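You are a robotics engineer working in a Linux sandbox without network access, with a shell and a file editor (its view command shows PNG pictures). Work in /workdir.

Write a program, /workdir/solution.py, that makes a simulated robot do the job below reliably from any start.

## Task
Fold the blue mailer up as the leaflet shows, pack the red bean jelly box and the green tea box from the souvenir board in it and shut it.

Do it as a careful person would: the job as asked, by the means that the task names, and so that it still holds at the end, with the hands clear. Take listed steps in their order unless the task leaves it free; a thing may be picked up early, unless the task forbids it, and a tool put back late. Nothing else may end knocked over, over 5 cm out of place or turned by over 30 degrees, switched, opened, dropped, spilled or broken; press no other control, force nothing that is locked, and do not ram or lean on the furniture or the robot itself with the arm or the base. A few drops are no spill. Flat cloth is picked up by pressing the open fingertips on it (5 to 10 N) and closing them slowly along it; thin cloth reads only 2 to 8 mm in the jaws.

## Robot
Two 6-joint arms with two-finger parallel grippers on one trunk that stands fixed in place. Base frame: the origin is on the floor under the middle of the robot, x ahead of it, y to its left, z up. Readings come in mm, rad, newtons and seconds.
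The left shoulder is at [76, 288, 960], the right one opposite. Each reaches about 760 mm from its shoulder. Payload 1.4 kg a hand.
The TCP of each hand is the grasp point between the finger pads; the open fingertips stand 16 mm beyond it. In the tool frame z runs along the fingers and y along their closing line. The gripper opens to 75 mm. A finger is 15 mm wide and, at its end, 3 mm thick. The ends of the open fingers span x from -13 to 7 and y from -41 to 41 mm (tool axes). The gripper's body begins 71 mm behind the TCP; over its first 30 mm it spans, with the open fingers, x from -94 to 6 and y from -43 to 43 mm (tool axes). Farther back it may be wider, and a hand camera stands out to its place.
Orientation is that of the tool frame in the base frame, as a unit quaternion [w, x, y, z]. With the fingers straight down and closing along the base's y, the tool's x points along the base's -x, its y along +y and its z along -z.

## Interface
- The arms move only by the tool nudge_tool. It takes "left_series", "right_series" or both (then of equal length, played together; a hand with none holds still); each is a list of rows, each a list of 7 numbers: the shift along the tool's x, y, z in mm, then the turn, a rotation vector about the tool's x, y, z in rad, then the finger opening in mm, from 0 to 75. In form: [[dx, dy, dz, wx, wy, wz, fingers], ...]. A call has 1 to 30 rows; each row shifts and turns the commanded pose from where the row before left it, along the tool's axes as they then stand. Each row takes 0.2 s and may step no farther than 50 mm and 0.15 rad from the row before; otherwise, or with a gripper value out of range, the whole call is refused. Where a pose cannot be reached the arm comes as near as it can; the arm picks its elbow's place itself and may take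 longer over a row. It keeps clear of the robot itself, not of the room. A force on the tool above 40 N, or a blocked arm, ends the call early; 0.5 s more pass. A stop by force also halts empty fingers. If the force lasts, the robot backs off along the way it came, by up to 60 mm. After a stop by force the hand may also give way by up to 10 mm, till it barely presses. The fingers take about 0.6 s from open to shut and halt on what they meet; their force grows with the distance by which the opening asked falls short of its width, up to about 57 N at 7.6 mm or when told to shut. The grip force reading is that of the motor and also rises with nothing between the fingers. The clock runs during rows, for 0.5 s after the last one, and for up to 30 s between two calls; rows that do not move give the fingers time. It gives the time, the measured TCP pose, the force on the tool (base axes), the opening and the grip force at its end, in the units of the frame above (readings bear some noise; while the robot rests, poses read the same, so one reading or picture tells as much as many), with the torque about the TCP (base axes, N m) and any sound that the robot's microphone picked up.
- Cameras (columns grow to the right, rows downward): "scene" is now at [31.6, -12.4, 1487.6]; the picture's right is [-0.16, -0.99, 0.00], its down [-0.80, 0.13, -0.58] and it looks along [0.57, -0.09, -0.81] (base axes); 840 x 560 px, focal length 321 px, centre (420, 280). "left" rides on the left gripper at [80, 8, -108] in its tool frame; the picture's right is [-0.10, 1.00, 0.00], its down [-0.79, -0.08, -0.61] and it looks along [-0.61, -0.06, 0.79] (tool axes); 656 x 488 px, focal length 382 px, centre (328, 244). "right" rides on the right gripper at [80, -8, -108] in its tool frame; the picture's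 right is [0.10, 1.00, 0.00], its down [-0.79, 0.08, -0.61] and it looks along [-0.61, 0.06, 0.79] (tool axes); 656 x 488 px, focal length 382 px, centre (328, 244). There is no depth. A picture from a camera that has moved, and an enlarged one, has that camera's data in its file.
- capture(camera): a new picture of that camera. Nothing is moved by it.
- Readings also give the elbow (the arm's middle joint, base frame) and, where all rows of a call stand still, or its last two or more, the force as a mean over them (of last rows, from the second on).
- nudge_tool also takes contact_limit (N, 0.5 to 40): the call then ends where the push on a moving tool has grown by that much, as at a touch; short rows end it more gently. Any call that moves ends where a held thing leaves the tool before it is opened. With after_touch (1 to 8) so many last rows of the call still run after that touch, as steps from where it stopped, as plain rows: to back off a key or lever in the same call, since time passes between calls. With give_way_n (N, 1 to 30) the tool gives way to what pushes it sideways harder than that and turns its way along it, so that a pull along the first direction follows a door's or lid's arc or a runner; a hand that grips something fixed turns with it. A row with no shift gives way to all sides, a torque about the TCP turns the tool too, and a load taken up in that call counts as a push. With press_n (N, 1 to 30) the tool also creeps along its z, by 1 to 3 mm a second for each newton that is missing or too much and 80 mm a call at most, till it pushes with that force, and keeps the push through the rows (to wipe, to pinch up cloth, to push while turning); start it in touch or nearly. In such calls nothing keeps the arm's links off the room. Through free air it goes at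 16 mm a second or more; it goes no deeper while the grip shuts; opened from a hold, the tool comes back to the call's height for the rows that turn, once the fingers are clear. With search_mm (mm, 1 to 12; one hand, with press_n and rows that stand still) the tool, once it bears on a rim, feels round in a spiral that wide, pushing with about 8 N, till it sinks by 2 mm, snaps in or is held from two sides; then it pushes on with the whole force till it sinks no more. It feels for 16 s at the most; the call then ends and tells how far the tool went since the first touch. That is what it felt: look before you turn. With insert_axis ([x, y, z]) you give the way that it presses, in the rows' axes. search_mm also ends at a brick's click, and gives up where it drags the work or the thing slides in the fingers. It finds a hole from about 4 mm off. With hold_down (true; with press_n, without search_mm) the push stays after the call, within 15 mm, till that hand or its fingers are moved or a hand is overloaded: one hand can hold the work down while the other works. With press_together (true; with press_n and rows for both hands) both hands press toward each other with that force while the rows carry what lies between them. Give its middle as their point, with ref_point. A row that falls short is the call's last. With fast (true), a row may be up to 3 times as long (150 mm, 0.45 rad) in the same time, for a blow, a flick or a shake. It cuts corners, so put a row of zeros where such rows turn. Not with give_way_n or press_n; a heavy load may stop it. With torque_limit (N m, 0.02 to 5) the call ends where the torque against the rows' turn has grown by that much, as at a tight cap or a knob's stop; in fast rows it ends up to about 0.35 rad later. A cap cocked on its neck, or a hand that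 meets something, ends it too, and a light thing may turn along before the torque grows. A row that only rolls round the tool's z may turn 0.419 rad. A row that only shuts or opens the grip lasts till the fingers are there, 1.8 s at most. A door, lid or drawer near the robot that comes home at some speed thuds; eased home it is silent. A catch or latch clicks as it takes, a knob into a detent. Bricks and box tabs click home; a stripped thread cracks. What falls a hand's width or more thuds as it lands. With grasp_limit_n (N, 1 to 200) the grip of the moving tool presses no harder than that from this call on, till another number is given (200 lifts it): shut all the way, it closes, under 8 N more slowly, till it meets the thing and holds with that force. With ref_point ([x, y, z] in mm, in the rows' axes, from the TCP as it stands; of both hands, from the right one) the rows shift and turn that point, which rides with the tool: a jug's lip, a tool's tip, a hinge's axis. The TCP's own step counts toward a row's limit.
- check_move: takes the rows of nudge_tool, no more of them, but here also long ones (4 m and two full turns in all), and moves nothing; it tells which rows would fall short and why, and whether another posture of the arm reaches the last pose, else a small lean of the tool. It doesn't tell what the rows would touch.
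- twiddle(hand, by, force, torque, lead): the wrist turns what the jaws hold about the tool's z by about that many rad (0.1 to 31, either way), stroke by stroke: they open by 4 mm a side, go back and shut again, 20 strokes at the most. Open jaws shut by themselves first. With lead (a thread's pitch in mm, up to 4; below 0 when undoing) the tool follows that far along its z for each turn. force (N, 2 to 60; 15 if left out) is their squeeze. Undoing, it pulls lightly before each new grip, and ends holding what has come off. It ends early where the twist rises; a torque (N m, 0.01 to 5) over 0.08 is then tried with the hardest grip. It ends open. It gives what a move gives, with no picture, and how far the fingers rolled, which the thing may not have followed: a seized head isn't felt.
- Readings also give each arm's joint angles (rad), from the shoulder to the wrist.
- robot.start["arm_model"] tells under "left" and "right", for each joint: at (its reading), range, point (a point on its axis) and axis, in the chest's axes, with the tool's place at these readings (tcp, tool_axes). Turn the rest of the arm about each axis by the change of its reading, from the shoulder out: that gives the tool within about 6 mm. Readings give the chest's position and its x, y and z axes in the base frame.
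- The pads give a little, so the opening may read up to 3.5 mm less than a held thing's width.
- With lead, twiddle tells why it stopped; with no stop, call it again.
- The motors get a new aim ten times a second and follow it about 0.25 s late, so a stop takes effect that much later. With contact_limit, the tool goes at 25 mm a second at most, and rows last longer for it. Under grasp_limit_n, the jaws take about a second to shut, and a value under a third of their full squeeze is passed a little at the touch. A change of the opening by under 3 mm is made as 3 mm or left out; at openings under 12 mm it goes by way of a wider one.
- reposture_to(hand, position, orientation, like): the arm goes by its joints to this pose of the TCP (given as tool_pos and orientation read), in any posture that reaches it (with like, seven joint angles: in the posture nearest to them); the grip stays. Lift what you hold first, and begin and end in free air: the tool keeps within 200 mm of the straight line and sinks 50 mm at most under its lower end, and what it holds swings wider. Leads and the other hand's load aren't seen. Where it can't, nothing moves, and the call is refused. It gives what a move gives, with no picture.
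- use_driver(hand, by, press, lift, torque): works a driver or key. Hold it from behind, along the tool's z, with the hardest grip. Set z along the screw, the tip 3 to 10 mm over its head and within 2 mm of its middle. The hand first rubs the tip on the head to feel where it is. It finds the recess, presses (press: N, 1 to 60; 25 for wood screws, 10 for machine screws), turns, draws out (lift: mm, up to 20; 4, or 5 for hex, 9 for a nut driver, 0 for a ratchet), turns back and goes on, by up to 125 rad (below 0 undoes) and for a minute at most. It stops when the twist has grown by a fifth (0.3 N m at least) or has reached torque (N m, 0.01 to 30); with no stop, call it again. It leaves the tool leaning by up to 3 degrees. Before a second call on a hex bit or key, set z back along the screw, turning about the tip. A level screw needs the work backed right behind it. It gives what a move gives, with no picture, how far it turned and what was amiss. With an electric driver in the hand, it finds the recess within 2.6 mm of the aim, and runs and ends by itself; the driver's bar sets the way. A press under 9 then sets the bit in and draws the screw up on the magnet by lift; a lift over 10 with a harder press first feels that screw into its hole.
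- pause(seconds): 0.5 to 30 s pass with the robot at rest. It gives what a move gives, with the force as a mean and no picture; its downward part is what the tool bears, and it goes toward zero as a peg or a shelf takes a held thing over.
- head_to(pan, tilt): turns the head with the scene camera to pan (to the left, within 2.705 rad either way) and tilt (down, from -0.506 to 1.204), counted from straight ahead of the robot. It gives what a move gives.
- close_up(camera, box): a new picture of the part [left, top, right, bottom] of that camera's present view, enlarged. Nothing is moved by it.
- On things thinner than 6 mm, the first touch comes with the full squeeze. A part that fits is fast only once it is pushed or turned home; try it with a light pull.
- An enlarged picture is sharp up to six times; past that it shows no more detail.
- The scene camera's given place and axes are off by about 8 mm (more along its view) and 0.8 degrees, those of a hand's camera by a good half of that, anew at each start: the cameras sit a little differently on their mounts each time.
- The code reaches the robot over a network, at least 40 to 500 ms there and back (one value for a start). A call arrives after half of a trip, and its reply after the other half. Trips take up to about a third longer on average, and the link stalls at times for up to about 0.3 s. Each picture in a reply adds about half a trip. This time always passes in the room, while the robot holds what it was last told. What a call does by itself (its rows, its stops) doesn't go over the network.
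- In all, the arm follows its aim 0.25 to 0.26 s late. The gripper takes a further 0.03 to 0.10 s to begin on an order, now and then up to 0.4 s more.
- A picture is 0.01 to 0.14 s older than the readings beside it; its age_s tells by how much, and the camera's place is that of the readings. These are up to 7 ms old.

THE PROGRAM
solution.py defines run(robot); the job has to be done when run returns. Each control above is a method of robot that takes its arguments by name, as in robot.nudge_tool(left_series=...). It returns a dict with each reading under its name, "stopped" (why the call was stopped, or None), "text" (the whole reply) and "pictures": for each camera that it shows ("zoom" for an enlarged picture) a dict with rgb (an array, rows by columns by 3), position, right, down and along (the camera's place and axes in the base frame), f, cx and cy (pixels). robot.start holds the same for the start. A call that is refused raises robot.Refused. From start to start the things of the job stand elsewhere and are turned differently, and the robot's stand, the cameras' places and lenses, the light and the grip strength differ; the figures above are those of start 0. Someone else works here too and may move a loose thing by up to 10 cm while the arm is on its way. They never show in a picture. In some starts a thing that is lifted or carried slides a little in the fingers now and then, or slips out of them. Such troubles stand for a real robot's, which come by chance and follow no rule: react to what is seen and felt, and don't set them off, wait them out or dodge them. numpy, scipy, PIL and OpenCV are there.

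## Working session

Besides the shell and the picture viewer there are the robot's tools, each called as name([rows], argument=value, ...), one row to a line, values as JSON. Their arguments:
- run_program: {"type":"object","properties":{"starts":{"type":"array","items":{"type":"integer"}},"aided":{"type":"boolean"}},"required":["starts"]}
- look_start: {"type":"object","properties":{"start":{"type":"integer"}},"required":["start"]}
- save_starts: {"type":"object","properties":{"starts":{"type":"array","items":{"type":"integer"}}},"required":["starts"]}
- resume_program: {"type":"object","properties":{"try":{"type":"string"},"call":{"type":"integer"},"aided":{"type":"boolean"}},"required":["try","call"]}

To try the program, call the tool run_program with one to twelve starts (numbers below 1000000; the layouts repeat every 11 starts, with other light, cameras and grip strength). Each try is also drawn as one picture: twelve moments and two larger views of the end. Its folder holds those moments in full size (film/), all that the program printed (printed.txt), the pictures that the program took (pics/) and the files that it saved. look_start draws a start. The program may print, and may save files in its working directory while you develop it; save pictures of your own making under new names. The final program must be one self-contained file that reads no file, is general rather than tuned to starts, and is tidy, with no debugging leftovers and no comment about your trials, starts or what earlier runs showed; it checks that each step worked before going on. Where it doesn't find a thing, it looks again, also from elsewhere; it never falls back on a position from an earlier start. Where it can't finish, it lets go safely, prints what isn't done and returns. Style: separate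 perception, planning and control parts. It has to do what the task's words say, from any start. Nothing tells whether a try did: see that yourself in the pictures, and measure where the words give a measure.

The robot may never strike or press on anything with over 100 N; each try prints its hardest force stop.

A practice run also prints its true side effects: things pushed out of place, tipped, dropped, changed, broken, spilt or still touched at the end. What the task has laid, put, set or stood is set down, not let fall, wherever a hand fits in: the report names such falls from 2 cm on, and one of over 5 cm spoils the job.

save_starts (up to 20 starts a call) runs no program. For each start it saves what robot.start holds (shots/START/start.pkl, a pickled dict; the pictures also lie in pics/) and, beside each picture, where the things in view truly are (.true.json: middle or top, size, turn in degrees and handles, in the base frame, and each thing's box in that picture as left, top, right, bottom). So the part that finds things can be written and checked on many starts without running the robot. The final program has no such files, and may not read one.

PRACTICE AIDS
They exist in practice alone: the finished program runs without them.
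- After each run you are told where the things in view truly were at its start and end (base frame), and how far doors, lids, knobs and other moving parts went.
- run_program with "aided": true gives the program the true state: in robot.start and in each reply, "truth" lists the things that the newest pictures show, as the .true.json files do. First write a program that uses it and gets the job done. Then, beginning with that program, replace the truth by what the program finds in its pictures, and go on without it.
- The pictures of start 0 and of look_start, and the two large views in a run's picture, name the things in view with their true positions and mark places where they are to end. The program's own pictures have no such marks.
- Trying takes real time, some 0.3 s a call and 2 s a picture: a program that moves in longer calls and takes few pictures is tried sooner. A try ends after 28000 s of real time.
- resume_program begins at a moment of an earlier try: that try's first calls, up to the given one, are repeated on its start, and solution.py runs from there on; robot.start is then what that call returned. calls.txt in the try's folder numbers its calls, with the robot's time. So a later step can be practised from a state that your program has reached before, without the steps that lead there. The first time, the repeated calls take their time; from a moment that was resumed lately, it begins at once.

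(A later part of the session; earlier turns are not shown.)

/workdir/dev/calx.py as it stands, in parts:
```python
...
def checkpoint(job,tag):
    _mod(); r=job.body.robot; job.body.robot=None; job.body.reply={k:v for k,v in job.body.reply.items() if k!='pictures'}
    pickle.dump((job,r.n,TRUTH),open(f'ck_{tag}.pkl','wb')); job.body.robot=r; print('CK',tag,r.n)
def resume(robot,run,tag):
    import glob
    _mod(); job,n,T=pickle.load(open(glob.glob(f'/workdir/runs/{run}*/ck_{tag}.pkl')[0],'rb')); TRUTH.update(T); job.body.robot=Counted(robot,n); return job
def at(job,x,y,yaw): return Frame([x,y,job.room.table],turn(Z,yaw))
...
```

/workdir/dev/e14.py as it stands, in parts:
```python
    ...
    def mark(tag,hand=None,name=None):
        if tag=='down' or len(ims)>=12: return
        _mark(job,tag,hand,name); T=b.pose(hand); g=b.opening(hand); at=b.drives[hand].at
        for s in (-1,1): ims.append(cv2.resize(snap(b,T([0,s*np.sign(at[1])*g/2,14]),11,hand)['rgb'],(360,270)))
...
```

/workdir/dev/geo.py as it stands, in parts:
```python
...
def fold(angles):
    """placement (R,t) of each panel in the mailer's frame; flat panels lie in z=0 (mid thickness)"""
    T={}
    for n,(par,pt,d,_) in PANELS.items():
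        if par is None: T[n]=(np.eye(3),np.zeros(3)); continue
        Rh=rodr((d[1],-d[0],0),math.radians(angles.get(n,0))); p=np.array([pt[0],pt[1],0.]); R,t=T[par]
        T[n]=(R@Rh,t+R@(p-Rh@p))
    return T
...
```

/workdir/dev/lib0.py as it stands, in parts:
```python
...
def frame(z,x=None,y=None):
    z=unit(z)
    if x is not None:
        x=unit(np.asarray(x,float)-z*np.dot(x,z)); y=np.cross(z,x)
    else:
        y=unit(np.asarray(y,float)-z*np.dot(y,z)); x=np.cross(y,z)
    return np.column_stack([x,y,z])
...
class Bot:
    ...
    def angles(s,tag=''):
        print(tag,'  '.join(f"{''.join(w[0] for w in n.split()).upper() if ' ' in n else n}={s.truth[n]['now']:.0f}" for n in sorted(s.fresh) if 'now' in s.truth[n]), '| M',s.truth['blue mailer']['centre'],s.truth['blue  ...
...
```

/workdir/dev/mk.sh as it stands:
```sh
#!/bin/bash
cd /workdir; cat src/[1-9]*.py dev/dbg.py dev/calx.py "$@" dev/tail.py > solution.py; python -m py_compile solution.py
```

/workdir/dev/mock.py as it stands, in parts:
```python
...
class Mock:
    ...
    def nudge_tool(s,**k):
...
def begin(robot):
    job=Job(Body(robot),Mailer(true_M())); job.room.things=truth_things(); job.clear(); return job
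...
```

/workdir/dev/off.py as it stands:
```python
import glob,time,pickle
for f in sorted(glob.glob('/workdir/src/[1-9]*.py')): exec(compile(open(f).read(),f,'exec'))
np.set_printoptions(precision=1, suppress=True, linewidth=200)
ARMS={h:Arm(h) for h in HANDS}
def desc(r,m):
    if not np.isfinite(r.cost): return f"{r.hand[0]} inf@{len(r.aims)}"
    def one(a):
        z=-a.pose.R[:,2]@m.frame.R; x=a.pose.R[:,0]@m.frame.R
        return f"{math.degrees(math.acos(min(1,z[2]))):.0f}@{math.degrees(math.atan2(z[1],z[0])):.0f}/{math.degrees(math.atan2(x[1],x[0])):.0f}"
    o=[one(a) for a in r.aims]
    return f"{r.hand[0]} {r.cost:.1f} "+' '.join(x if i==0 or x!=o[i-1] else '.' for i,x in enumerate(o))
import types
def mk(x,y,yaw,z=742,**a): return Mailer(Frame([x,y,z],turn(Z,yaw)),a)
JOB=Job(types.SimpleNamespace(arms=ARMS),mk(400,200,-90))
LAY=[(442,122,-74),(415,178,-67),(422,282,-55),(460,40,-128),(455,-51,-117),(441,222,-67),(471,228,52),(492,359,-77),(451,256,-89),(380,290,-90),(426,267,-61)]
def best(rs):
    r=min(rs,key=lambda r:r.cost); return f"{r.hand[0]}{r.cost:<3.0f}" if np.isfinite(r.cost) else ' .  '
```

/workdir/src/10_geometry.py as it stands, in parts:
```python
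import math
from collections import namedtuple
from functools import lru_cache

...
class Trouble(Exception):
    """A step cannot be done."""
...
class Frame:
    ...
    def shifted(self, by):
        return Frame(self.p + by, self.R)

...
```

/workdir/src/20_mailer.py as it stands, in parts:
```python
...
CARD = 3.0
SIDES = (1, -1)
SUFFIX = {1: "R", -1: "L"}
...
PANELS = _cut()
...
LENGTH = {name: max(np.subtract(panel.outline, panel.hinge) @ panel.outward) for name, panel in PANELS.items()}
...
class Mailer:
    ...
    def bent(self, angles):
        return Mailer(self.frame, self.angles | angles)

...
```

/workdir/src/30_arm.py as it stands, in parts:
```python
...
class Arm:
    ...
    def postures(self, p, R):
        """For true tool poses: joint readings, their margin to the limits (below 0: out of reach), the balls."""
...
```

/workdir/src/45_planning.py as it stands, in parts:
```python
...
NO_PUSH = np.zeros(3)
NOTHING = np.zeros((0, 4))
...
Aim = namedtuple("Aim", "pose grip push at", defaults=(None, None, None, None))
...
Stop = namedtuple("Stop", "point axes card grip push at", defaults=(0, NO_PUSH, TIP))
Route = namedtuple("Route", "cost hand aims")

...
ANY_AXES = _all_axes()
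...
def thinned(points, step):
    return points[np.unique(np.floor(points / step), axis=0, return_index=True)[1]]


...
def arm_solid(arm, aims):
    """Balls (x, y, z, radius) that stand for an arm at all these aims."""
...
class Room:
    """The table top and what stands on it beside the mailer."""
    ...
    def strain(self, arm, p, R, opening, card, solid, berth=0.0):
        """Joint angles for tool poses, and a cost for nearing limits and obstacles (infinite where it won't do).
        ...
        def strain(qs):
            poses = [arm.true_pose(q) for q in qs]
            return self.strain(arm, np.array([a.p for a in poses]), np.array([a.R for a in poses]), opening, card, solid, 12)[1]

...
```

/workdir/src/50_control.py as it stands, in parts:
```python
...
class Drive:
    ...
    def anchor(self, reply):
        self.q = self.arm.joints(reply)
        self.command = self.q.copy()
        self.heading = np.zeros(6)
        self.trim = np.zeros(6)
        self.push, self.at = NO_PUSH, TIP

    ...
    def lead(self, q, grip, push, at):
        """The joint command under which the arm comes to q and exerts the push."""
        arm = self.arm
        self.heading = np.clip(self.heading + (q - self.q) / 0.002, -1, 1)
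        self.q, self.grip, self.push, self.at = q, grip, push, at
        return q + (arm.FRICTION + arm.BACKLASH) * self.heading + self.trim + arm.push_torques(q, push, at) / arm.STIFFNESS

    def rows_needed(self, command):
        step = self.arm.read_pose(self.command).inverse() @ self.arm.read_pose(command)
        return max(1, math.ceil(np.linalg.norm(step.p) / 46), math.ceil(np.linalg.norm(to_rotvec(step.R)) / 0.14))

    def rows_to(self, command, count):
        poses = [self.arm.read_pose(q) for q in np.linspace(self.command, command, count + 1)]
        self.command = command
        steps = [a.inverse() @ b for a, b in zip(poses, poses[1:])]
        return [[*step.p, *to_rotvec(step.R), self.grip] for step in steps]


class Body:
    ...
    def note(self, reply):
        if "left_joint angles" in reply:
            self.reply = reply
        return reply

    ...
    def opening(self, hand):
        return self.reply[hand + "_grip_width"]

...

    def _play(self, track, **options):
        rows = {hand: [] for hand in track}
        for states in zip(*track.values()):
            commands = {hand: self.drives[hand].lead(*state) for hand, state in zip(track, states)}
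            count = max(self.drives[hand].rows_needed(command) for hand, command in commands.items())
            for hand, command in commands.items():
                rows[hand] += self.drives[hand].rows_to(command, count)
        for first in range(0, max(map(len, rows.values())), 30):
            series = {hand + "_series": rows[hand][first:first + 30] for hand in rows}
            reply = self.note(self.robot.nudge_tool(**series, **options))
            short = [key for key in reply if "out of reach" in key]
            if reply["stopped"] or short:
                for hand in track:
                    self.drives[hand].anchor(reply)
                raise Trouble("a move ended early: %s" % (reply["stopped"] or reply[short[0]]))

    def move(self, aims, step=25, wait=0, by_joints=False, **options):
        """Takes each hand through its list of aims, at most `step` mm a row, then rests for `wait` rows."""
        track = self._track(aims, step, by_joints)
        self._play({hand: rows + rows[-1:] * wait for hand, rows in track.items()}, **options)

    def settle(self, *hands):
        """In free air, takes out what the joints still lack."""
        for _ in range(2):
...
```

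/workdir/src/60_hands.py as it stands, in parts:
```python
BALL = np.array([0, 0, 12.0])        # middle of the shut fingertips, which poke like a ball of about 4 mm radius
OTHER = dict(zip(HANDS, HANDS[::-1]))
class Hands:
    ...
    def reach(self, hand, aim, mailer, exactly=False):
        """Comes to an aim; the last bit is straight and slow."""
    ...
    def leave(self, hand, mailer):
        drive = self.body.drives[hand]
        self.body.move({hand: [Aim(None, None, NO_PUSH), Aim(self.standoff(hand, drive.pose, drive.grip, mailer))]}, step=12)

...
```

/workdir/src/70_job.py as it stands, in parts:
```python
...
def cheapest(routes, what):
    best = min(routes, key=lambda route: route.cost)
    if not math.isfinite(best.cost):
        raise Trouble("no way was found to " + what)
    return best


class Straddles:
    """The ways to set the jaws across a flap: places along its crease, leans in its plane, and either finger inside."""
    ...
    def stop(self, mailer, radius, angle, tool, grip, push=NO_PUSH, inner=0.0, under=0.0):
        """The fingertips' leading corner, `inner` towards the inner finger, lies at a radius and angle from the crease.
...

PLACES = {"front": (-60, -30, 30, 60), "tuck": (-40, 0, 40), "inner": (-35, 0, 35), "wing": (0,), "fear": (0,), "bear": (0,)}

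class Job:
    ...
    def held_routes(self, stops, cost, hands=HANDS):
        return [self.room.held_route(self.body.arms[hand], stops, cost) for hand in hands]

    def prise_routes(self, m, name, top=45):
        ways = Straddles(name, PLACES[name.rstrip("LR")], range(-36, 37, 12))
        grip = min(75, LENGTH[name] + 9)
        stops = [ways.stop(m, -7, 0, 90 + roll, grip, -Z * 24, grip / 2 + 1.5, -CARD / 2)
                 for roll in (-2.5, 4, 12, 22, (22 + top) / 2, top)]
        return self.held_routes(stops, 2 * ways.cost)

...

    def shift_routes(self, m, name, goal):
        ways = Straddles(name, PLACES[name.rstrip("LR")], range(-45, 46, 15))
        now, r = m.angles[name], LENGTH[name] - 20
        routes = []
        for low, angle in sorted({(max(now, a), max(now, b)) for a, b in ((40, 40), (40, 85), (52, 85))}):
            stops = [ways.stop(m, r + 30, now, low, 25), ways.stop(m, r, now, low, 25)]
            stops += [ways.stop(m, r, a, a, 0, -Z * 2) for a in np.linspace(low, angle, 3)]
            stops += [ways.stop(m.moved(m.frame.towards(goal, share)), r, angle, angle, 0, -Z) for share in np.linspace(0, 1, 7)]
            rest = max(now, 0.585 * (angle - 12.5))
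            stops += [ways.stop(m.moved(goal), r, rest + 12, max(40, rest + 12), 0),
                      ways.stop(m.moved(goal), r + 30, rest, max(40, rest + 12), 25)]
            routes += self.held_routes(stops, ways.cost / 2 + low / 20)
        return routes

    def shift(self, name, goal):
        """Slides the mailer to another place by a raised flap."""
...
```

resume_program(try="033_start10", call=48, aided=true)

```text
start 10: the program ran to its end; ended at 218 s after 73 calls; force stops 0; side effects: none; picture: runs/034_start10/film.png
truly, at the start (base frame, mm): blue mailer middle [426.0, 267.0, 747.0], turned -61.0 degrees; red bean jelly box middle [577.0, -98.0, 762.0], turned 8.0 degrees; blue mailer inside top [430.0, 269.0, 748.0], turned -61.0 degrees; green tea box middle [564.0, -5.0, 761.0], turned 8.0 degrees; blue mailer front wall middle [349.0, 224.0, 747.0], turned to 0.0 degrees (shut 90.0, open 0.0); blue mailer left front ear middle [294.0, 325.0, 747.0], turned to -0.0 degrees (shut 90.0, open 0.0); blue mailer left outer wall middle [365.0, 377.0, 747.0], turned to -0.0 degrees (shut 90.0, open 0.0); blue mailer right front ear middle [406.0, 124.0, 747.0], turned to -0.0 degrees (shut 90.0, open 0.0); blue mailer left wall top middle [347.0, 409.0, 747.0], turned to 0.0 degrees (shut 90.0, open 0.0); blue mailer left inner wall middle [330.0, 439.0, 747.0], turned to 0.0 degrees (shut 90.0, open 0.0); blue mailer right outer wall middle [488.0, 157.0, 747.0], turned to -0.0 degrees (shut 90.0, open 0.0); blue mailer back wall middle [504.0, 311.0, 747.0], turned to -0.0 degrees (shut 90.0, open 0.0); blue mailer left back ear middle [447.0, 411.0, 747.0], turned to 0.0 degrees (shut 90.0, open 0.0); blue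 mailer right wall top middle [505.0, 126.0, 747.0], turned to 0.0 degrees (shut 90.0, open 0.0); blue mailer right back ear middle [559.0, 210.0, 747.0], turned to 0.0 degrees (shut 90.0, open 0.0); blue mailer right inner wall middle [523.0, 95.0, 747.0], turned to 0.0 degrees (shut 90.0, open 0.0)
truly, at the end (base frame, mm): blue mailer middle [436.0, 271.0, 747.0], turned -62.0 degrees; red bean jelly box middle [577.0, -98.0, 762.0], turned 8.0 degrees; blue mailer inside top [439.0, 273.0, 748.0], turned -62.0 degrees; green tea box middle [564.0, -5.0, 761.0], turned 8.0 degrees; blue mailer left inner wall middle [342.0, 445.0, 747.0], turned to -0.0 degrees (shut 90.0, open 0.0); blue mailer left wall top middle [359.0, 414.0, 747.0], turned to -0.0 degrees (shut 90.0, open 0.0); blue mailer left front ear middle [306.0, 332.0, 758.0], turned to 0.0 degrees (shut 90.0, open 0.0); blue mailer left outer wall middle [376.0, 382.0, 747.0], turned to 0.1 degrees (shut 90.0, open 0.0); blue mailer left back ear middle [458.0, 414.0, 747.0], turned to 0.1 degrees (shut 90.0, open 0.0); blue mailer front wall middle [359.0, 230.0, 759.0], turned to 21.6 degrees (shut 90.0, open 0.0); blue mailer left lid wing middle [541.0, 449.0, 747.0], turned to 0.0 degrees (shut 90.0, open 0.0); blue mailer back wall middle [514.0, 314.0, 747.0], turned to -0.0 degrees (shut 90.0, open 0.0); blue mailer lid middle [591.0, 355.0, 747.0], turned to -0.0 degrees (shut 90.0, open 0.0); blue mailer right front ear middle [415.0, 130.0, 758.0], turned to 0.0 degrees (shut 90.0, open 0.0)
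truly, parts that move: blue mailer front wall turns from 90 (shut) to 0 (open) degrees: 0 at the start, 0 to 48.6 on the way, 21.6 at the end; blue mailer left front ear turns from 90 (shut) to 0 (open) degrees: -0 at the start, -0 to -0 on the way, 0 at the end; blue mailer left outer wall turns from 90 (shut) to 0 (open) degrees: -0 at the start, -0 to 0.1 on the way, 0.1 at the end; blue mailer right front ear turns from 90 (shut) to 0 (open) degrees: -0 at the start, -0 to -0 on the way, 0 at the end; blue mailer left wall top turns from 90 (shut) to 0 (open) degrees: 0 at the start, 0 to 0 on the way, -0 at the end; blue mailer left inner wall turns from 90 (shut) to 0 (open) degrees: 0 at the start, 0 to 0 on the way, -0 at the end; blue mailer right outer wall turns from 90 (shut) to 0 (open) degrees: -0 at the start, -0 to -0 on the way, 0 at the end; blue mailer back wall turns from 90 (shut) to 0 (open) degrees: -0 at the start, -0 to -0 on the way, -0 at the end
LOOK  x=426 y=267 yaw=-61
down in [-5.6  8.1] out [69.   0.3] 75.0 0.1 F [1.3 4.4 3.3] [0.0]
press in [-1.2  0.2] out [73.7 -1.8] 75.0 0.1 F [-1.2  1.6 22.2] [0.0]
g1 in [-2.4  1.1] out [66.1 -1.5] 68.5 4.0 F [-0.8  1.9 20.8] [0.0]
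g2 in [-2.3  1.1] out [64.9 -1.4] 67.2 15.2 F [-0.2  4.9 20.9] [0.0]
4 in [-3.1  1.5] out [63.9  3.1] 67.0 14.3 F [-1.5  3.5 18.6] [3.9]
8 in [-2.8  1.2] out [63.8  7.1] 66.8 13.6 F [-2.   5.9 18.7] [7.8]
12 in [-2.5  1.2] out [63.2 12. ] 66.6 12.4 F [-0.9  4.4 17.6] [12.3]
16 in [-3.   1.4] out [61.7 16.6] 66.4 11.4 F [-0.1  4.8 18. ] [16.5]
20 in [-3.1  1.8] out [60.1 21.3] 66.1 10.3 F [-1.1  5.1 18.7] [20.6]
24 in [-3.6  1.9] out [57.6 25.9] 65.7 7.2 F [-1.   4.4 16.8] [25.1]
32 in [0.7 1.9] out [39.7 23.1] 44.5 0.1 F [ 0.6  3.1 11.8] [6.2]
LOOK  front=6 x=431 y=270 yaw=-61
down in [-4.3  7.5] out [70.4  0.2] 75.0 0.1 F [0.5 0.2 2.7] [6.4]
press in [-1.2  0.3] out [73.8 -1.5] 75.0 0.1 F [-0.4  0.8 23.7] [6.7]
g1 in [-2.  1.] out [66.6 -1.4] 68.7 0.1 F [-0.2  5.2 20.9] [6.7]
g2 in [-1.7  0.8] out [64.7 -1.7] 66.4 14.4 F [-0.  4. 21.] [6.7]
4 in [-1.9  1.1] out [64.2  2.9] 66.1 13.4 F [-1.9  5.  19.6] [10.8]
8 in [-2.   1.4] out [63.5  7.9] 65.9 11.9 F [-1.9  4.5 18.8] [15.2]
12 in [-2.3  1.5] out [62.5 12.6] 65.7 11.1 F [-1.8  4.8 18.2] [19.5]
16 in [-2.7  1.7] out [61.  17.3] 65.5 10.0 F [-1.2  4.4 17.1] [23.9]
20 in [-3.1  1.7] out [59.1 21.5] 65.3 8.7 F [-1.7  4.4 16.3] [28.0]
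24 in [-3.1  1.6] out [57.5 25.3] 65.1 6.9 F [-1.6  4.  16.2] [32.0]
32 in [0.5 2.3] out [53.2 32.3] 60.7 8.4 F [-0.5  4.9 15.5] [38.4]
42 in [-0.8  2.2] out [45.8 41.1] 60.7 8.4 F [-1.1  4.4 14.1] [48.6]
LOOK  front=22 x=436 y=271 yaw=-62
```

```bash
cd /workdir && python - <<'E'
p='src/70_job.py'; s=open(p).read()
i=s.index('    def prise_routes'); j=s.index('    def shift_routes')
s=s[:i]+'''    def prise_routes(self, m, name, top=42):
        ways = Straddles(name, PLACES[name.rstrip("LR")], range(-36, 37, 12))
        grip = min(75, LENGTH[name] + 10)
        push = -Z * 28 - m.crease(name).R[:, 1] * 4
        stops = [ways.stop(m, -7, 0, 87.5, grip, -Z * 2, grip / 2 + 1.5, -CARD / 2)]
        stops += [ways.stop(m, -7, 0, 90 + roll, grip - 7, push, grip / 2 - 1, -CARD / 2) for roll in (-2.5, 7, 16, 28, top)]
        return self.held_routes(stops, 2 * ways.cost)

    def prise(self, name, top=42):
        """Raises a flat panel: one fingertip presses beside the crease, the other takes the edge, and the hand rolls."""
        m, body = self.mailer, self.body
        _, hand, aims = cheapest(self.prise_routes(m, name, top), "raise the " + name)
        self.hands.reach(hand, aims[0], m, exactly=True)
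        body.move({hand: [Aim(push=aims[1].push * Z), aims[1]]}, wait=1, grasp_limit_n=12)
        body.move({hand: [Aim(grip=0)]}, wait=2)
        snug = max(body.opening(hand), LENGTH[name]) - 5.5
        self.mark("grip", hand, name)
        body.move({hand: [aim._replace(grip=grip) for aim, grip in zip(aims[2:], (0, 0, snug, snug))]}, step=10)
        self.mark("roll", hand, name)
        last = body.drives[hand].pose
        body.move({hand: [Aim(last, 75, NO_PUSH), Aim(last.shifted(Z * 5 - last.R[:, 2] * 10))]}, step=8, grasp_limit_n=200)
        self.mailer = m.bent({name: top * 0.45})
        self.hands.leave(hand, self.mailer)

    def crease_routes(self, m, name, top, turned=130):
        ways = Straddles(name, PLACES[name.rstrip("LR")], range(-36, 37, 12))
        now, r = m.angles[name], LENGTH[name] - 10
        low = max(now, 40)
        stops = [ways.stop(m, r + 20, now, low, 20), ways.stop(m, r, now, low, 20)]
        stops += [ways.stop(m, r, angle, angle, 0, -Z * 3) for angle in np.linspace(low, turned, 6)]
        stops += [ways.stop(m, r, angle, tool, 0, -Z * push, inner)
                  for angle, tool, push, inner in ((145, turned, 4, -1), (160, 122, 5, -3), (top, 105, 7, -4))]
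        stops += [ways.stop(m, r, top, 105, 20, NO_PUSH, -10, under) for under in (10, 75)]
        return self.held_routes(stops, ways.cost)

    def crease(self, name, top):
        """Takes a raised flap by its edge, folds it right over and presses it down to an angle."""
        m, body = self.mailer, self.body
        _, hand, aims = cheapest(self.crease_routes(m, name, top), "fold the " + name)
        self.hands.reach(hand, aims[0], m)
        body.move({hand: [aims[1]]}, step=10)
        body.settle(hand)
        body.move({hand: [Aim(grip=0)]}, wait=2)
        self.mark("pinch", hand, name)
        body.move({hand: aims[2:8]}, step=20)
        self.mark("turned", hand, name)
        body.move({hand: aims[8:11]}, step=15, wait=1, grasp_limit_n=8)
        self.mark("press", hand, name)
        body.move({hand: aims[11:]}, step=10, grasp_limit_n=200)
        self.mailer = m.bent({name: 95})
        self.hands.leave(hand, self.mailer)

'''+s[j:]
open(p,'w').write(s)
p='src/50_control.py'; s=open(p).read()
i=s.index('    def _play'); j=s.index('    def move(')
s=s[:i]+'''    def _play(self, track, **options):
        """Sends the track in calls. A call that ends because the card left the jaws goes on from there."""
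        done, total = 0, max(map(len, track.values()))
        while done < total:
            rows, origins = {hand: [] for hand in track}, []
            while done < total and len(origins) < 26:
                commands = {hand: self.drives[hand].lead(*track[hand][done]) for hand in track}
                count = max(self.drives[hand].rows_needed(command) for hand, command in commands.items())
                for hand, command in commands.items():
                    rows[hand] += self.drives[hand].rows_to(command, count)
                origins += [done] * count
                done += 1
            reply = self.note(self.robot.nudge_tool(**{hand + "_series": rows[hand] for hand in rows}, **options))
            why = reply["stopped"] or "".join(str(reply[key]) for key in reply if "out of reach" in key)
            if why:
                for hand in track:
                    self.drives[hand].anchor(reply)
                row = re.search(r"row (\\d+)", why)
                if "left the tool" not in why or not row:
                    raise Trouble("a move ended early: " + why)
                done = origins[min(int(row[1]), len(origins)) - 1]

'''+s[j:]
open(p,'w').write(s)
p='src/10_geometry.py'; s=open(p).read().replace('import math\n','import math\nimport re\n'); open(p,'w').write(s)
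E
cat > dev/e15.py <<'E'
def up(job,n):
    for _ in range(3):
        if job.mailer.angles[n]<14: job.prise(n); job.look()
def run(robot):
    job=begin(robot)
    up(job,'front'); checkpoint(job,'a')
    job.shift('front',at(job,470,270,10)); job.look(); checkpoint(job,'b')
    up(job,'tuck'); job.crease('tuck',178); job.look(); checkpoint(job,'c')
    job.crease('front',178); job.look(); checkpoint(job,'d')
E
python dev/mock.py dev/e15.py 10; dev/mk.sh dev/e15.py
```

```text
start 10 [raise the front: l1] [move the mailer: l5] [raise the tuck: l0] [fold the tuck: l3] [fold the front: l6] ok 59 calls 133s cpu 2
```

run_program(starts=[10], aided=true)

```text
start 10: the program ran to its end; ended at 209 s after 90 calls; force stops 0; side effects: none; picture: runs/035_start10/film.png
truly, at the start (base frame, mm): blue mailer middle [426.0, 267.0, 747.0], turned -61.0 degrees; red bean jelly box middle [577.0, -98.0, 762.0], turned 8.0 degrees; blue mailer inside top [430.0, 269.0, 748.0], turned -61.0 degrees; green tea box middle [564.0, -5.0, 761.0], turned 8.0 degrees; blue mailer front wall middle [349.0, 224.0, 747.0], turned to 0.0 degrees (shut 90.0, open 0.0); blue mailer left front ear middle [294.0, 325.0, 747.0], turned to -0.0 degrees (shut 90.0, open 0.0); blue mailer left outer wall middle [365.0, 377.0, 747.0], turned to -0.0 degrees (shut 90.0, open 0.0); blue mailer right front ear middle [406.0, 124.0, 747.0], turned to -0.0 degrees (shut 90.0, open 0.0); blue mailer left wall top middle [347.0, 409.0, 747.0], turned to 0.0 degrees (shut 90.0, open 0.0); blue mailer left inner wall middle [330.0, 439.0, 747.0], turned to 0.0 degrees (shut 90.0, open 0.0); blue mailer right outer wall middle [488.0, 157.0, 747.0], turned to -0.0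 degrees (shut 90.0, open 0.0); blue mailer back wall middle [504.0, 311.0, 747.0], turned to -0.0 degrees (shut 90.0, open 0.0); blue mailer left back ear middle [447.0, 411.0, 747.0], turned to 0.0 degrees (shut 90.0, open 0.0); blue mailer right wall top middle [505.0, 126.0, 747.0], turned to 0.0 degrees (shut 90.0, open 0.0); blue mailer right back ear middle [559.0, 210.0, 747.0], turned to 0.0 degrees (shut 90.0, open 0.0); blue mailer right inner wall middle [523.0, 95.0, 747.0], turned to 0.0 degrees (shut 90.0, open 0.0)
truly, at the end (base frame, mm): blue mailer middle [486.0, 289.0, 747.0], turned 3.0 degrees; red bean jelly box middle [577.0, -98.0, 762.0], turned 8.0 degrees; blue mailer inside top [486.0, 293.0, 748.0], turned 3.0 degrees; green tea box middle [564.0, -5.0, 761.0], turned 8.0 degrees; blue mailer left lid wing middle [371.0, 460.0, 747.0], turned to 1.0 degrees (shut 90.0, open 0.0); blue mailer left back ear middle [366.0, 371.0, 747.0], turned to 1.1 degrees (shut 90.0, open 0.0); blue mailer tuck flap middle [474.0, 518.0, 776.0], turned to 94.1 degrees (shut 90.0, open 0.0); blue mailer lid middle [477.0, 465.0, 747.0], turned to 0.0 degrees (shut 90.0, open 0.0); blue mailer left inner wall middle [289.0, 279.0, 747.0], turned to -0.0 degrees (shut 90.0, open 0.0); blue mailer left wall top middle [324.0, 281.0, 747.0], turned to 0.1 degrees (shut 90.0, open 0.0); blue mailer left outer wall middle [360.0, 283.0, 747.0], turned to -0.0 degrees (shut 90.0, open 0.0); blue mailer back wall middle [481.0, 378.0, 747.0], turned to -0.0 degrees (shut 90.0, open 0.0); blue mailer left front ear middle [374.0, 221.0, 777.0], turned to -1.0 degrees (shut 90.0, open 0.0); blue mailer right lid wing middle [583.0, 471.0, 747.0], turned to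 1.1 degrees (shut 90.0, open 0.0); blue mailer front wall middle [489.0, 227.0, 779.0], turned to 80.0 degrees (shut 90.0, open 0.0); blue mailer right back ear middle [596.0, 383.0, 747.0], turned to 1.1 degrees (shut 90.0, open 0.0)
truly, parts that move: blue mailer front wall turns from 90 (shut) to 0 (open) degrees: 0 at the start, 0 to 140.8 on the way, 80 at the end; blue mailer left front ear turns from 90 (shut) to 0 (open) degrees: -0 at the start, -8.4 to -0 on the way, -1 at the end; blue mailer left outer wall turns from 90 (shut) to 0 (open) degrees: -0 at the start, -0 to 0.6 on the way, -0 at the end; blue mailer right front ear turns from 90 (shut) to 0 (open) degrees: -0 at the start, -8.4 to -0 on the way, -1 at the end; blue mailer left wall top turns from 90 (shut) to 0 (open) degrees: 0 at the start, 0 to 0.1 on the way, 0.1 at the end; blue mailer left inner wall turns from 90 (shut) to 0 (open) degrees: 0 at the start, 0 to 0 on the way, -0 at the end; blue mailer right outer wall turns from 90 (shut) to 0 (open) degrees: -0 at the start, -0 to 1.2 on the way, 0 at the end; blue mailer back wall turns from 90 (shut) to 0 (open) degrees: -0 at the start, -0 to 2.3 on the way, -0 at the end
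LOOK  x=426 y=267 yaw=-61
grip [[-61.1 -87.6  -0.4] g68/14] 
roll [[-60.2 -74.9  23.6] g63/0] front=7
LOOK  front=7 x=427 y=268 yaw=-61
grip [[-60.6 -87.4  -0.2] g68/10] 
roll [[-59.8 -74.8  23.2] g63/0] front=50
LOOK  front=22 x=428 y=268 yaw=-61
CK a 33
LOOK  front=45 x=464 y=271 yaw=12
CK b 46
grip [[-45.  256.9  -2.1] g65/7] 
roll [[-44.4 246.6  20.8] g60/4] tuck=51
LOOK  front=45 tuck=23 x=462 y=268 yaw=12
pinch [[-32.8 272.1  32.3] g2/56] tuck=36 x=465
turned [[-30.9 194.4  42.6] g2/56] tuck=129 x=468 y=266
press [[-30.8 173.3   9.6] g8/9] tuck=172
LOOK  front=44 tuck=95 x=481 y=241 yaw=14
CK c 75
pinch [[-23.8 -98.2  43.6] g2/56] 
turned [[-21.9 -17.4  47.1] g2/56] front=129 x=483 y=243
press [[  6.  -12.9  37.3] g6/9] fearL=-8 fearR=-8 front=141 x=513 yaw=11
LOOK  front=80 tuck=94 x=486 y=289 yaw=3
CK d 90
```

```bash
cd /workdir
cat >> src/70_job.py <<'E'
    def back_routes(self, m, top):
        routes = []
        for name in ("bearL", "bearR"):
            now, ear = m.angles["back"], m.angles[name]
            if now < 25 and ear < 14:
                continue
            ways = Straddles(name, (-10, 0, 10, 18), range(-60, 61, 10))
            for low in ((42, 52) if now < 25 else (ear,)):
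                stops = [ways.stop(m, r, ear, low, 25) for r in (75, 28)]
                for angle in np.linspace(now, top, 8):
                    bent = low * np.clip((92 - angle) / min(60, 93 - now), 0, 1)
                    stops.append(ways.stop(m.bent({"back": angle}), 28, bent, bent, 0, -Z * (2 + 3 * (angle > 130))))
                rest = 0.6 * (top - 13)
                stops += [ways.stop(m.bent({"back": angle}), r, 0, 0, grip)
                          for angle, r, grip in (((top + rest) / 2, 28, 0), (rest + 8, 28, 0), (rest + 4, 28, 30), (rest + 4, 75, 30))]
                routes += self.held_routes(stops, ways.cost / 8 + low / 20)
        return routes

    def turn_back(self, top):
        """Folds the back wall by one of its ears."""
        m, body = self.mailer, self.body
        _, hand, aims = cheapest(self.back_routes(m, top), "fold the back wall")
        self.hands.reach(hand, aims[0], m)
        body.move({hand: [aims[1]]}, step=10)
        body.settle(hand)
        body.move({hand: [Aim(grip=0)]}, wait=2)
        self.mark("pinch", hand, "back")
        body.move({hand: aims[2:6]}, step=20)
        self.mark("half", hand, "back")
        body.move({hand: aims[6:10]}, step=20, wait=2)
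        self.mark("turned", hand, "back")
        body.move({hand: aims[10:13]}, step=20, wait=2)
        body.move({hand: aims[13:]}, step=12)
        self.mailer = m.bent({"back": 0.6 * (top - 13), "bearL": 0, "bearR": 0})
        self.hands.leave(hand, self.mailer)

    def with_holder(self, m, route, stops, spots):
        """Adds the other hand, pressing on one of the spots, to a route."""
        if not math.isfinite(route.cost):
            return route
        solid = arm_solid(self.body.arms[route.hand], route.aims)
        card = thinned(np.vstack([stop.card for stop in stops]), 8)
        hold = min((self.room.route(self.body.arms[OTHER[route.hand]],
                                    [Stop(m.frame([*spot, CARD + 4]), ANY_AXES, card, 0, -Z * 14, BALL)], solid) for spot in spots),
                   key=lambda hold: hold.cost)
        return route._replace(cost=route.cost + hold.cost, hold=hold.aims)

    def ear_routes(self, m, name):
        wall, side = PANELS[name].parent, PANELS[name].outward[0]
        up = np.sign(m.crease(name).R[2, 0])
        ways = Straddles(name, up * np.array([0, 10, 18]), -up * np.arange(20, 61, 10))
        now, r = m.angles[name], 32
        upright = m.bent({wall: max(85, m.angles[wall])})
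        routes = []
        for tool in (0, -20):
            stops = [ways.stop(m, r, now, tool, 20, NO_PUSH, 11, 22)]
            stops += [ways.stop(upright, r, angle, tool * (angle < 60), 20 + angle / 4, NO_PUSH, 11 + angle / 8, 3)
                      for angle in np.linspace(now + 10, 90, 4)]
            stops += [ways.stop(upright, 27, 180, 0, grip, NO_PUSH, grip / 2, under) for grip, under in ((42, 34), (28, 22), (14, 10), (0, 0))]
            stops += [ways.stop(upright, r, 180, 0, 50, NO_PUSH, 25, 36) for r in (22, -25)]
            routes += [self.with_holder(m, route, stops, [(-side * x, 0) for x in (60, 110)])
                       for route in self.held_routes(stops, ways.cost / 16)]
        return routes

    def fold_ear(self, name):
        """One finger sweeps an ear round while the other passes behind its wall; then the jaws press the fold."""
        m, body = self.mailer, self.body
        _, hand, aims, (hold,) = cheapest(self.ear_routes(m, name), "fold the ear " + name)
        self.hands.reach(OTHER[hand], hold, m)
        self.hands.reach(hand, aims[0], m)
        body.settle(hand)
        body.move({hand: aims[1:5]}, step=10)
        self.mark("90", hand, name)
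        body.move({hand: aims[5:6]}, step=10)
        self.mark("in", hand, name)
        body.move({hand: aims[6:9]}, step=5, wait=2)
        self.mark("shut", hand, name)
        body.move({hand: aims[9:]}, step=10)
        self.mailer = m.bent({name: 95})
        self.hands.leave(hand, self.mailer)
        self.hands.leave(OTHER[hand], self.mailer)

    def side_routes(self, m, side):
        outer, top, inner = (part + SUFFIX[side] for part in ("outer", "top", "inner"))
        ways = Straddles(inner, (-25, 0, 25), range(-48, 49, 12))
        bent, r = m.angles[inner], 48

        def stop(wall, strip, flap, tool, grip, under, radius=r):
            shape = m.bent({outer: wall, top: strip})
            return ways.stop(shape, radius, flap, tool - wall - strip, grip, NO_PUSH, grip / 2 + 1, under)

        start, strip = m.angles[outer], m.angles[top]
        routes = []
        for low in (38, 46):
            stops = [stop(start, strip, bent, max(low, start + strip + bent - 10), 0, 12, radius) for radius in (85, r)]
            stops += [stop(wall, strip, bent, np.clip(wall + strip + bent - 25, low, 75), 0, 4) for wall in np.linspace(start + 10, 90, 5)]
            stops += [stop(90, 45, bent, 85, 40, 2), stop(90, 75, bent, 90, 66, 2), stop(90, 90, 30, 90, 64, 2),
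                      stop(90, 90, 55, 90, 44, 2), stop(90, 90, 75, 90, 26, 2, 52), stop(90, 90, 90, 90, 10, 2, 54),
                      stop(90, 90, 90, 90, 30, 12, 54), stop(90, 90, 90, 90, 30, 12, -20)]
            routes += [self.with_holder(m, route, stops, [(-side * x, y) for x, y in ((30, 0), (55, 0), (115, 0))])
                       for route in self.held_routes(stops, ways.cost / 4 + np.abs(ways.along) / 25)]
        return routes

    def roll_side(self, side):
        """Lifts a side wall, rolls it over the ears and squeezes its tabs home."""
        m, body = self.mailer, self.body
        _, hand, aims, (hold,) = cheapest(self.side_routes(m, side), "roll a side wall")
        self.hands.reach(OTHER[hand], hold, m)
        self.hands.reach(hand, aims[0], m)
        for k, aim in enumerate(aims[1:], 1):
            body.move({hand: [aim]}, step=10)
            if k == 12:
                body.move({hand: [Aim(grip=0)]}, wait=2)
            self.mark(k, hand, "inner" + SUFFIX[side])
        self.mailer = m.bent({part + SUFFIX[side]: 90 for part in ("outer", "top", "inner")})
        self.hands.leave(hand, self.mailer)
        self.hands.leave(OTHER[hand], self.mailer)


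E
python - <<'E'
p='/workdir/src/70_job.py'; s=open(p).read()
s=s.replace("_, hand, aims = cheapest","_, hand, aims, _ = cheapest").replace("self.hands.leave(hand, self.mailer)\n\n\n    def back_routes","self.hands.leave(hand, self.mailer)\n\n    def back_routes")
open(p,'w').write(s)
p='/workdir/src/45_planning.py'; s=open(p).read()
s=s.replace('Route = namedtuple("Route", "cost hand aims")','Route = namedtuple("Route", "cost hand aims hold", defaults=((),))       # hold: aims of the other hand')
open(p,'w').write(s)
E
cat >> dev/off.py <<'E'
def scan(label,f,XY,yaws=range(-180,180,15),**a):
    for x,y in XY: print(f'{label:7s}{x},{y:<4d}',''.join(best(f(mk(x,y,yaw,**a))) for yaw in yaws),flush=True)
def head(yaws=range(-180,180,15)): print(' '*15,''.join(f'{y:<4d}' for y in yaws))
E
cat > tmp/a.py <<'E'
exec(open('/workdir/dev/off.py').read())
W=dict(wingL=96,wingR=96,tuck=95); t=time.time(); Y_=range(-150,61,15); head(Y_)
scan('back1',lambda m:JOB.back_routes(m,140),[(400,220),(480,260)],Y_,front=45,bearL=22,**W)
scan('backa',lambda m:JOB.back_routes(m,100),[(400,220),(480,260)],Y_,front=45,bearL=22,**W)
scan('backb',lambda m:JOB.back_routes(m,140),[(400,220),(480,260)],Y_,front=45,back=50,bearL=7,**W)
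for n in ('bearL','bearR','fearL','fearR'): scan(n,lambda m:JOB.ear_routes(m,n),[(400,150),(400,260),(480,220)],Y_,front=80,back=77,**W)
E=dict(fearL=96,fearR=96,bearL=96,bearR=96)
for s in SIDES: scan(f'side{s}',lambda m:JOB.side_routes(m,s),[(400,150),(400,260),(480,220)],Y_,front=80,back=77,innerL=22,innerR=22,**W,**E)
print(time.time()-t)
E
python tmp/a.py
```

```text
                -150-135-120-105-90 -75 -60 -45 -30 -15 0   15  30  45  60  
back1  400,220   .   .   .   .   .   .   .   .   .   .   .   .   .   .   .  
back1  480,260   .   .   .   .   .   .   .   .   .   .   .   .   .   .   .  
backa  400,220   .   .   .   .   .   .   .   .   .   .   .   .   .   .   .  
backa  480,260   .   .   .   .   .   .   .   .   .   .   .   .   .   .   .  
backb  400,220   .   .  r3  r1   .   .   .   .   .   .   .   .   .   .   .  
backb  480,260  r7  r1  r1   .   .   .   .   .   .  l13  .   .   .   .  r2  
bearL  400,150   .   .   .   .  l12 l10 l18  .   .   .   .   .   .   .   .  
bearL  400,260   .   .   .   .   .  l11 l10 l10  .   .   .   .   .   .   .  
bearL  480,220   .   .   .   .   .   .  l10  .   .   .   .   .   .   .   .  
bearR  400,150   .   .   .   .   .   .   .   .   .   .   .   .   .   .  l10 
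bearR  400,260   .   .   .   .   .   .   .   .   .   .   .   .   .   .   .  
bearR  480,220   .   .   .   .   .   .   .   .   .   .   .   .   .   .   .  
fearL  400,150   .  l5  l1  l1  l1  l1   .   .   .   .   .   .  r1  r1  r1  
fearL  400,260   .   .  l2  l1  l1  l1   .   .   .   .   .   .  r1  r1  r1  
fearL  480,220   .   .   .  l1  l1  l1  l1   .   .   .  r1  r4  r1  r1  r1  
fearR  400,150   .   .   .  r1  r1  r1  r1  r1   .   .   .   .   .   .   .  
fearR  400,260   .   .   .  r1  r1  r1  r1   .   .   .   .   .   .   .   .  
fearR  480,220   .  r1  r1  r1  r1  r1   .   .   .   .   .   .   .   .   .  
side1  400,150   .   .   .   .  r12 r12 r12 r14  .   .   .   .   .   .   .  
side1  400,260   .   .   .   .   .  r12 r12  .   .   .   .   .   .   .   .  
side1  480,220   .   .   .   .   .  r12 r13  .   .   .   .   .   .   .   .  
side-1 400,150   .   .  l13 l13 l13  .   .   .   .   .   .   .   .   .   .  
side-1 400,260   .   .   .  l13 l13  .   .   .   .   .   .   .   .   .   .  
side-1 480,220   .   .   .   .  l13 l13  .   .   .   .   .   .   .   .   .  
17.50662875175476
```

```bash
cd /workdir && cat >> dev/off.py <<'E'
def why(f,hand):
    calls=[]; o=Room.held_route
    def spy(s,arm,stops,cost,solid=NOTHING):
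        if arm.hand==hand: calls.append((stops,solid,WAYS[-1]))
        return o(s,arm,stops,cost,solid)
    Room.held_route=spy; f(); Room.held_route=o; arm=ARMS[hand]; far=np.array([[5000.,0,0]]); low=Room(-1000); bare=Room(JOB.room.table)
    for stops,solid,w in calls:
        T=[]
        for s in stops:
            p=s.point-(s.axes@s.at[...,None])[...,0]; q,mg,_=arm.postures(p,s.axes)
            a=np.minimum(low.strain(arm,p,s.axes,s.grip,far,NOTHING)[1],99); b=np.minimum(bare.strain(arm,p,s.axes,s.grip,far,NOTHING)[1],99); c=np.minimum(low.strain(arm,p,s.axes,s.grip,s.card,NOTHING)[1],99)
            T.append([np.where(mg>.06,0,np.argmin(np.minimum(q-arm.LOW,arm.HIGH-q),1)+1),a+100*np.maximum(0,-mg),b-a,c-a])
        T=np.array(T); k=np.argmin(T[:,1:].sum((0,1)))
        print(f'  along {w.along[k]} lean {w.lean[k]} flip {w.flip[k]}:',' '.join(f'{i}:'+(f'J{t[0]:.0f}' if t[0] else ''.join(f'{n}{v:.0f}' for n,v in zip('atc',t[1:]) if v>.9)) for i,t in enumerate(T[:,:,k]) if t.sum()>.9))
WAYS=[]; _si=Straddles.__init__
def _s(s,*a): _si(s,*a); WAYS[:]=[s]
Straddles.__init__=_s
W=dict(wingL=96,wingR=96,tuck=95); E=dict(fearL=96,fearR=96,bearL=96,bearR=96)
E
cat > tmp/a.py <<'E'
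exec(open('/workdir/dev/off.py').read())
for L,e,h in (((480,260,-15),'bearL','left'),((400,220,-90),'bearL','left'),((400,220,-110),'bearR','right')):
    print(L); why(lambda:JOB.back_routes(mk(*L,front=45,**{e:22},**W),100),h)
print('bear'); why(lambda:JOB.ear_routes(mk(400,200,-75,front=80,back=77,**W),'bearL'),'left')
why(lambda:JOB.ear_routes(mk(400,200,-90,front=80,back=77,**W),'bearR'),'right')
print('side'); why(lambda:JOB.side_routes(mk(400,200,-75,front=80,back=77,innerR=22,**W,**E),1),'right')
E
python tmp/a.py
```

```text
(480, 260, -15)
  along 18.0 lean -40.0 flip -1.0: 0:t99 1:t99 2:t99 13:a11
  along 18.0 lean -40.0 flip -1.0: 0:t3 1:t99 2:t99 13:a11
(400, 220, -90)
  along -10.0 lean -50.0 flip 1.0: 0:J4 1:J4 2:J4 3:J4 4:J4 5:a3 9:t1 10:a3t4 11:J4 12:J4 13:J4
  along -10.0 lean -50.0 flip 1.0: 0:J4 1:J4 2:J4 3:J4 4:J6 5:J6 9:t1 10:a3t4 11:J4 12:J4 13:J4
(400, 220, -110)
  along 0.0 lean 40.0 flip 1.0: 0:a2t97 1:J3 2:J3 12:t2 13:t2
  along 0.0 lean 40.0 flip 1.0: 0:J3 1:J3 2:J3 3:J3 4:c5 12:t2 13:t2
bear
  along 18.0 lean -50.0 flip 1.0: 5:c2 6:c2 7:c2 8:c2
  along 18.0 lean -50.0 flip 1.0: 0:J4 5:c2 6:c2 7:c2 8:c2
  along -18.0 lean 30.0 flip 1.0: 0:t99 5:c1 6:c7 7:c8 8:c8
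  along -18.0 lean 30.0 flip 1.0: 0:J3 1:t3 2:t2 5:c1 6:c7 7:c8 8:c8
side
  along 25.0 lean -36.0 flip 1.0: 12:c6 13:c3
  along 25.0 lean -36.0 flip 1.0: 12:c6 13:c3
```

```bash
cd /workdir && python - <<'E'
p='/workdir/src/70_job.py'; s=open(p).read()
i=s.index('    def back_routes'); j=s.index('    def turn_back')
s=s[:i]+'''    def back_routes(self, m, top):
        routes = []
        for name in ("bearL", "bearR"):
            now, ear = m.angles["back"], m.angles[name]
            if now < 25 and ear < 14:
                continue
            ways = Straddles(name, (-10, 0, 10), range(-60, 61, 10))
            for bends in (((42, 42, 15), (50, 65, 15), (42, 25, 0)) if now < 25 else ((ear, 0, 0),)):
                depth = 38 if now < 25 else 28
                stops = [ways.stop(m, r, ear, bends[0], 20) for r in (70, depth)]
                for angle in np.linspace(now, top, 8):
                    bent = np.interp(angle, np.linspace(now, top, 3), bends)
                    stops.append(ways.stop(m.bent({"back": angle}), depth, bent, bent, 0, -Z * (2 + 3 * (angle > 130))))
                rest = 0.6 * (top - 13)
                stops += [ways.stop(m.bent({"back": angle}), r, bent, bent, grip)
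                          for angle, r, grip in (((top + rest) / 2, depth, 0), (rest + 12, depth, 0), (rest + 10, depth, 30), (rest + 10, 70, 30))]
                routes += self.held_routes(stops, ways.cost / 8 + bends[0] / 20)
        return routes

'''+s[j:]
open(p,'w').write(s)
E
cat > tmp/a.py <<'E'
exec(open('/workdir/dev/off.py').read())
Y_=range(-150,61,15); head(Y_)
for top in (80,100,140):
  for e in ('bearL','bearR'): scan(f'{e[-1]}{top}',lambda m:JOB.back_routes(m,top),[(400,220),(480,260)],Y_,front=45,**{e:22},**W)
for L,e,h in (((480,260,-15),'bearL','left'),((400,220,-60),'bearL','left'),((400,220,-110),'bearR','right')):
    print(L); why(lambda:JOB.back_routes(mk(*L,front=45,**{e:22},**W),90),h)
E
python tmp/a.py
```

```text
                -150-135-120-105-90 -75 -60 -45 -30 -15 0   15  30  45  60  
L80    400,220   .   .   .   .   .   .   .  l4   .   .   .   .   .   .   .  
L80    480,260   .   .   .   .   .   .   .   .  l4   .   .   .   .   .   .  
R80    400,220   .  r4  r4   .   .   .   .   .   .   .   .   .   .   .   .  
R80    480,260  r4  r4   .   .   .   .   .   .   .   .   .   .   .   .   .  
L100   400,220   .   .   .   .   .   .   .   .   .   .   .   .   .   .   .  
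L100   480,260   .   .   .   .   .   .   .   .   .   .   .   .   .   .   .  
R100   400,220   .   .   .   .   .   .   .   .   .   .   .   .   .   .   .  
R100   480,260   .   .   .   .   .   .   .   .   .   .   .   .   .   .   .  
L140   400,220   .   .   .   .   .   .   .   .   .   .   .   .   .   .   .  
L140   480,260   .   .   .   .   .   .   .   .   .   .   .   .   .   .   .  
R140   400,220   .   .   .   .   .   .   .   .   .   .   .   .   .   .   .  
R140   480,260   .   .   .   .   .   .   .   .   .   .   .   .   .   .   .  
(480, 260, -15)
  along 10.0 lean -50.0 flip -1.0: 0:t99 1:t99 2:t99
  along 10.0 lean -40.0 flip -1.0: 0:t6 1:t99 9:a1 13:a6
  along 10.0 lean -50.0 flip -1.0: 0:t99 1:t99 2:t99
(400, 220, -60)
  along 10.0 lean -30.0 flip -1.0: 0:J4 1:J4 2:J4 9:t4
  along 10.0 lean -30.0 flip -1.0: 0:J4 1:J4 2:J4 9:t4
  along 0.0 lean -40.0 flip -1.0: 0:J4 1:J4 2:J4 3:J4 12:t2 13:a1t2
(400, 220, -110)
  along -10.0 lean 30.0 flip 1.0: 1:t99 9:t4
  along -10.0 lean 30.0 flip 1.0: 1: 2:a3 9:t4
  along 0.0 lean 40.0 flip 1.0: 0:J3 1:J3 2:J3 12:t2 13:t2
```

```bash
cd /workdir && python - <<'E'
p='/workdir/src/70_job.py'; s=open(p).read()
i=s.index('    def back_routes'); j=s.index('    def turn_back')
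s=s[:i]+'''    def back_routes(self, m, top):
        now, rest, routes = m.angles["back"], 0.6 * (top - 13), []
        for name in ("wingL", "wingR", "tuck") if top < 100 else ("bearL", "bearR"):
            ways = Straddles(name, PLACES[name.rstrip("LR")], range(-60, 61, 10))
            bent, edge = m.angles[name] * (top < 100), LENGTH[name]
            stops = [ways.stop(m, edge + r, bent, bent, 24) for r in (18, -24)]
            stops += [ways.stop(m.bent({"back": angle}), edge - 24, bent, bent, 0, -Z * np.interp(angle, (100, 130, 140), (0, 2, 5)))
                      for angle in np.linspace(now, top, 8)]
            stops += [ways.stop(m.bent({"back": angle}), edge + r, bent, bent, grip)
                      for angle, r, grip in (((top + rest) / 2, -24, 0), (rest + 8, -24, 0), (rest + 6, -24, 30), (rest + 6, 18, 30))]
            found = self.held_routes(stops, ways.cost / 8)
            routes += [self.with_holder(m, route, stops, [(x, 0) for x in (-50, 0, 50)]) for route in found] if top < 100 else found
        return routes

'''+s[j:]
s=s.replace('''        _, hand, aims, _ = cheapest(self.back_routes(m, top), "fold the back wall")
''','''        _, hand, aims, holds = cheapest(self.back_routes(m, top), "fold the back wall")
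        for hold in holds:
            self.hands.reach(OTHER[hand], hold, m)
''').replace('''"bearL": 0, "bearR": 0})
        self.hands.leave(hand, self.mailer)
''','''"bearL": 0, "bearR": 0})
        self.hands.leave(hand, self.mailer)
        if holds:
            self.hands.leave(OTHER[hand], self.mailer)
''').replace('"bear": (0,)','"bear": (0, 10, 18)')
open(p,'w').write(s)
E
cat > tmp/a.py <<'E'
exec(open('/workdir/dev/off.py').read())
Y_=range(-150,61,15); head(Y_)
for top in (70,85):
  scan(f'a{top}',lambda m:JOB.back_routes(m,top),[(380,150),(400,260),(480,260)],Y_,front=45,**W)
for now in (32,42): scan(f'b{now}',lambda m:JOB.back_routes(m,140),[(380,150),(400,260),(480,260)],Y_,front=45,back=now,**W)
E
python tmp/a.py
```

```text
                -150-135-120-105-90 -75 -60 -45 -30 -15 0   15  30  45  60  
a70    380,150  r1  r1  r0  r1  l2  l0  l0  l0  l0  l0  l1  l3  l5   .   .  
a70    400,260  l1  r1  r1   .   .  l2  l0  l0  l0  l0  l2  l2  l1  l4   .  
a70    480,260  r6  r1   .   .   .   .   .  l14  .  l11 l0  l5  l10 l16  .  
a85    380,150  r2  r1  r1  r2   .   .   .  l4  l3  l12  .   .   .   .   .  
a85    400,260   .  r2  r2   .   .   .   .   .  l13 l4   .   .   .   .   .  
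a85    480,260  r9  r1   .   .   .   .   .   .   .   .  l8  l18  .   .   .  
b32    380,150   .   .   .   .   .   .   .   .   .   .   .   .   .   .   .  
b32    400,260   .   .  r14  .   .   .   .   .   .   .   .   .   .   .   .  
b32    480,260   .  r8   .   .   .   .   .   .   .  l5   .   .   .   .   .  
b42    380,150   .   .   .  r1   .   .   .   .   .   .   .   .   .   .   .  
b42    400,260   .   .  r7   .   .   .   .   .   .   .   .   .   .   .   .  
b42    480,260   .  r1  r4   .   .   .   .   .   .  l5   .   .   .   .   .  
```

```bash
cd /workdir && python - <<'E'
p='/workdir/src/70_job.py'; s=open(p).read()
s=s.replace('upright = m.bent({wall: max(85, m.angles[wall])})','upright = m.bent({wall: max(83, m.angles[wall]), "wing" + SUFFIX[side]: 125})')
s=s.replace("-up * np.arange(20, 61, 10))","-up * np.arange(20, 71, 5))")
open(p,'w').write(s)
E
cat > tmp/a.py <<'E'
exec(open('/workdir/dev/off.py').read())
Y_=range(-150,-29,15); head(Y_)
for n in ('bearL','bearR'): scan(n,lambda m:JOB.ear_routes(m,n),[(380,150),(380,240),(460,220)],Y_,front=80,back=77,**W)
why(lambda:JOB.ear_routes(mk(400,200,-75,front=80,back=77,**W),'bearL'),'left')
why(lambda:JOB.ear_routes(mk(380,200,-90,front=80,back=77,**W),'bearR'),'right')
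E
python tmp/a.py
```

```text
                -150-135-120-105-90 -75 -60 -45 -30 
bearL  380,150   .   .   .   .  l1  l1  l5   .   .  
bearL  380,240   .   .   .   .   .  l1  l1  l1   .  
bearL  460,220   .   .   .   .   .  l47 l1   .   .  
bearR  380,150   .   .   .   .   .   .   .   .   .  
bearR  380,240   .   .   .   .   .   .   .   .   .  
bearR  460,220   .   .   .   .   .   .   .   .   .  
  along 18.0 lean -45.0 flip 1.0: 
  along 18.0 lean -50.0 flip 1.0: 0:J4 5:c2 6:c2 7:c2 8:c2
  along -18.0 lean 30.0 flip 1.0: 0:t99 7:c2 8:c8
  along -18.0 lean 30.0 flip 1.0: 0:J3 1:t10 2:t6 7:c2 8:c8
```

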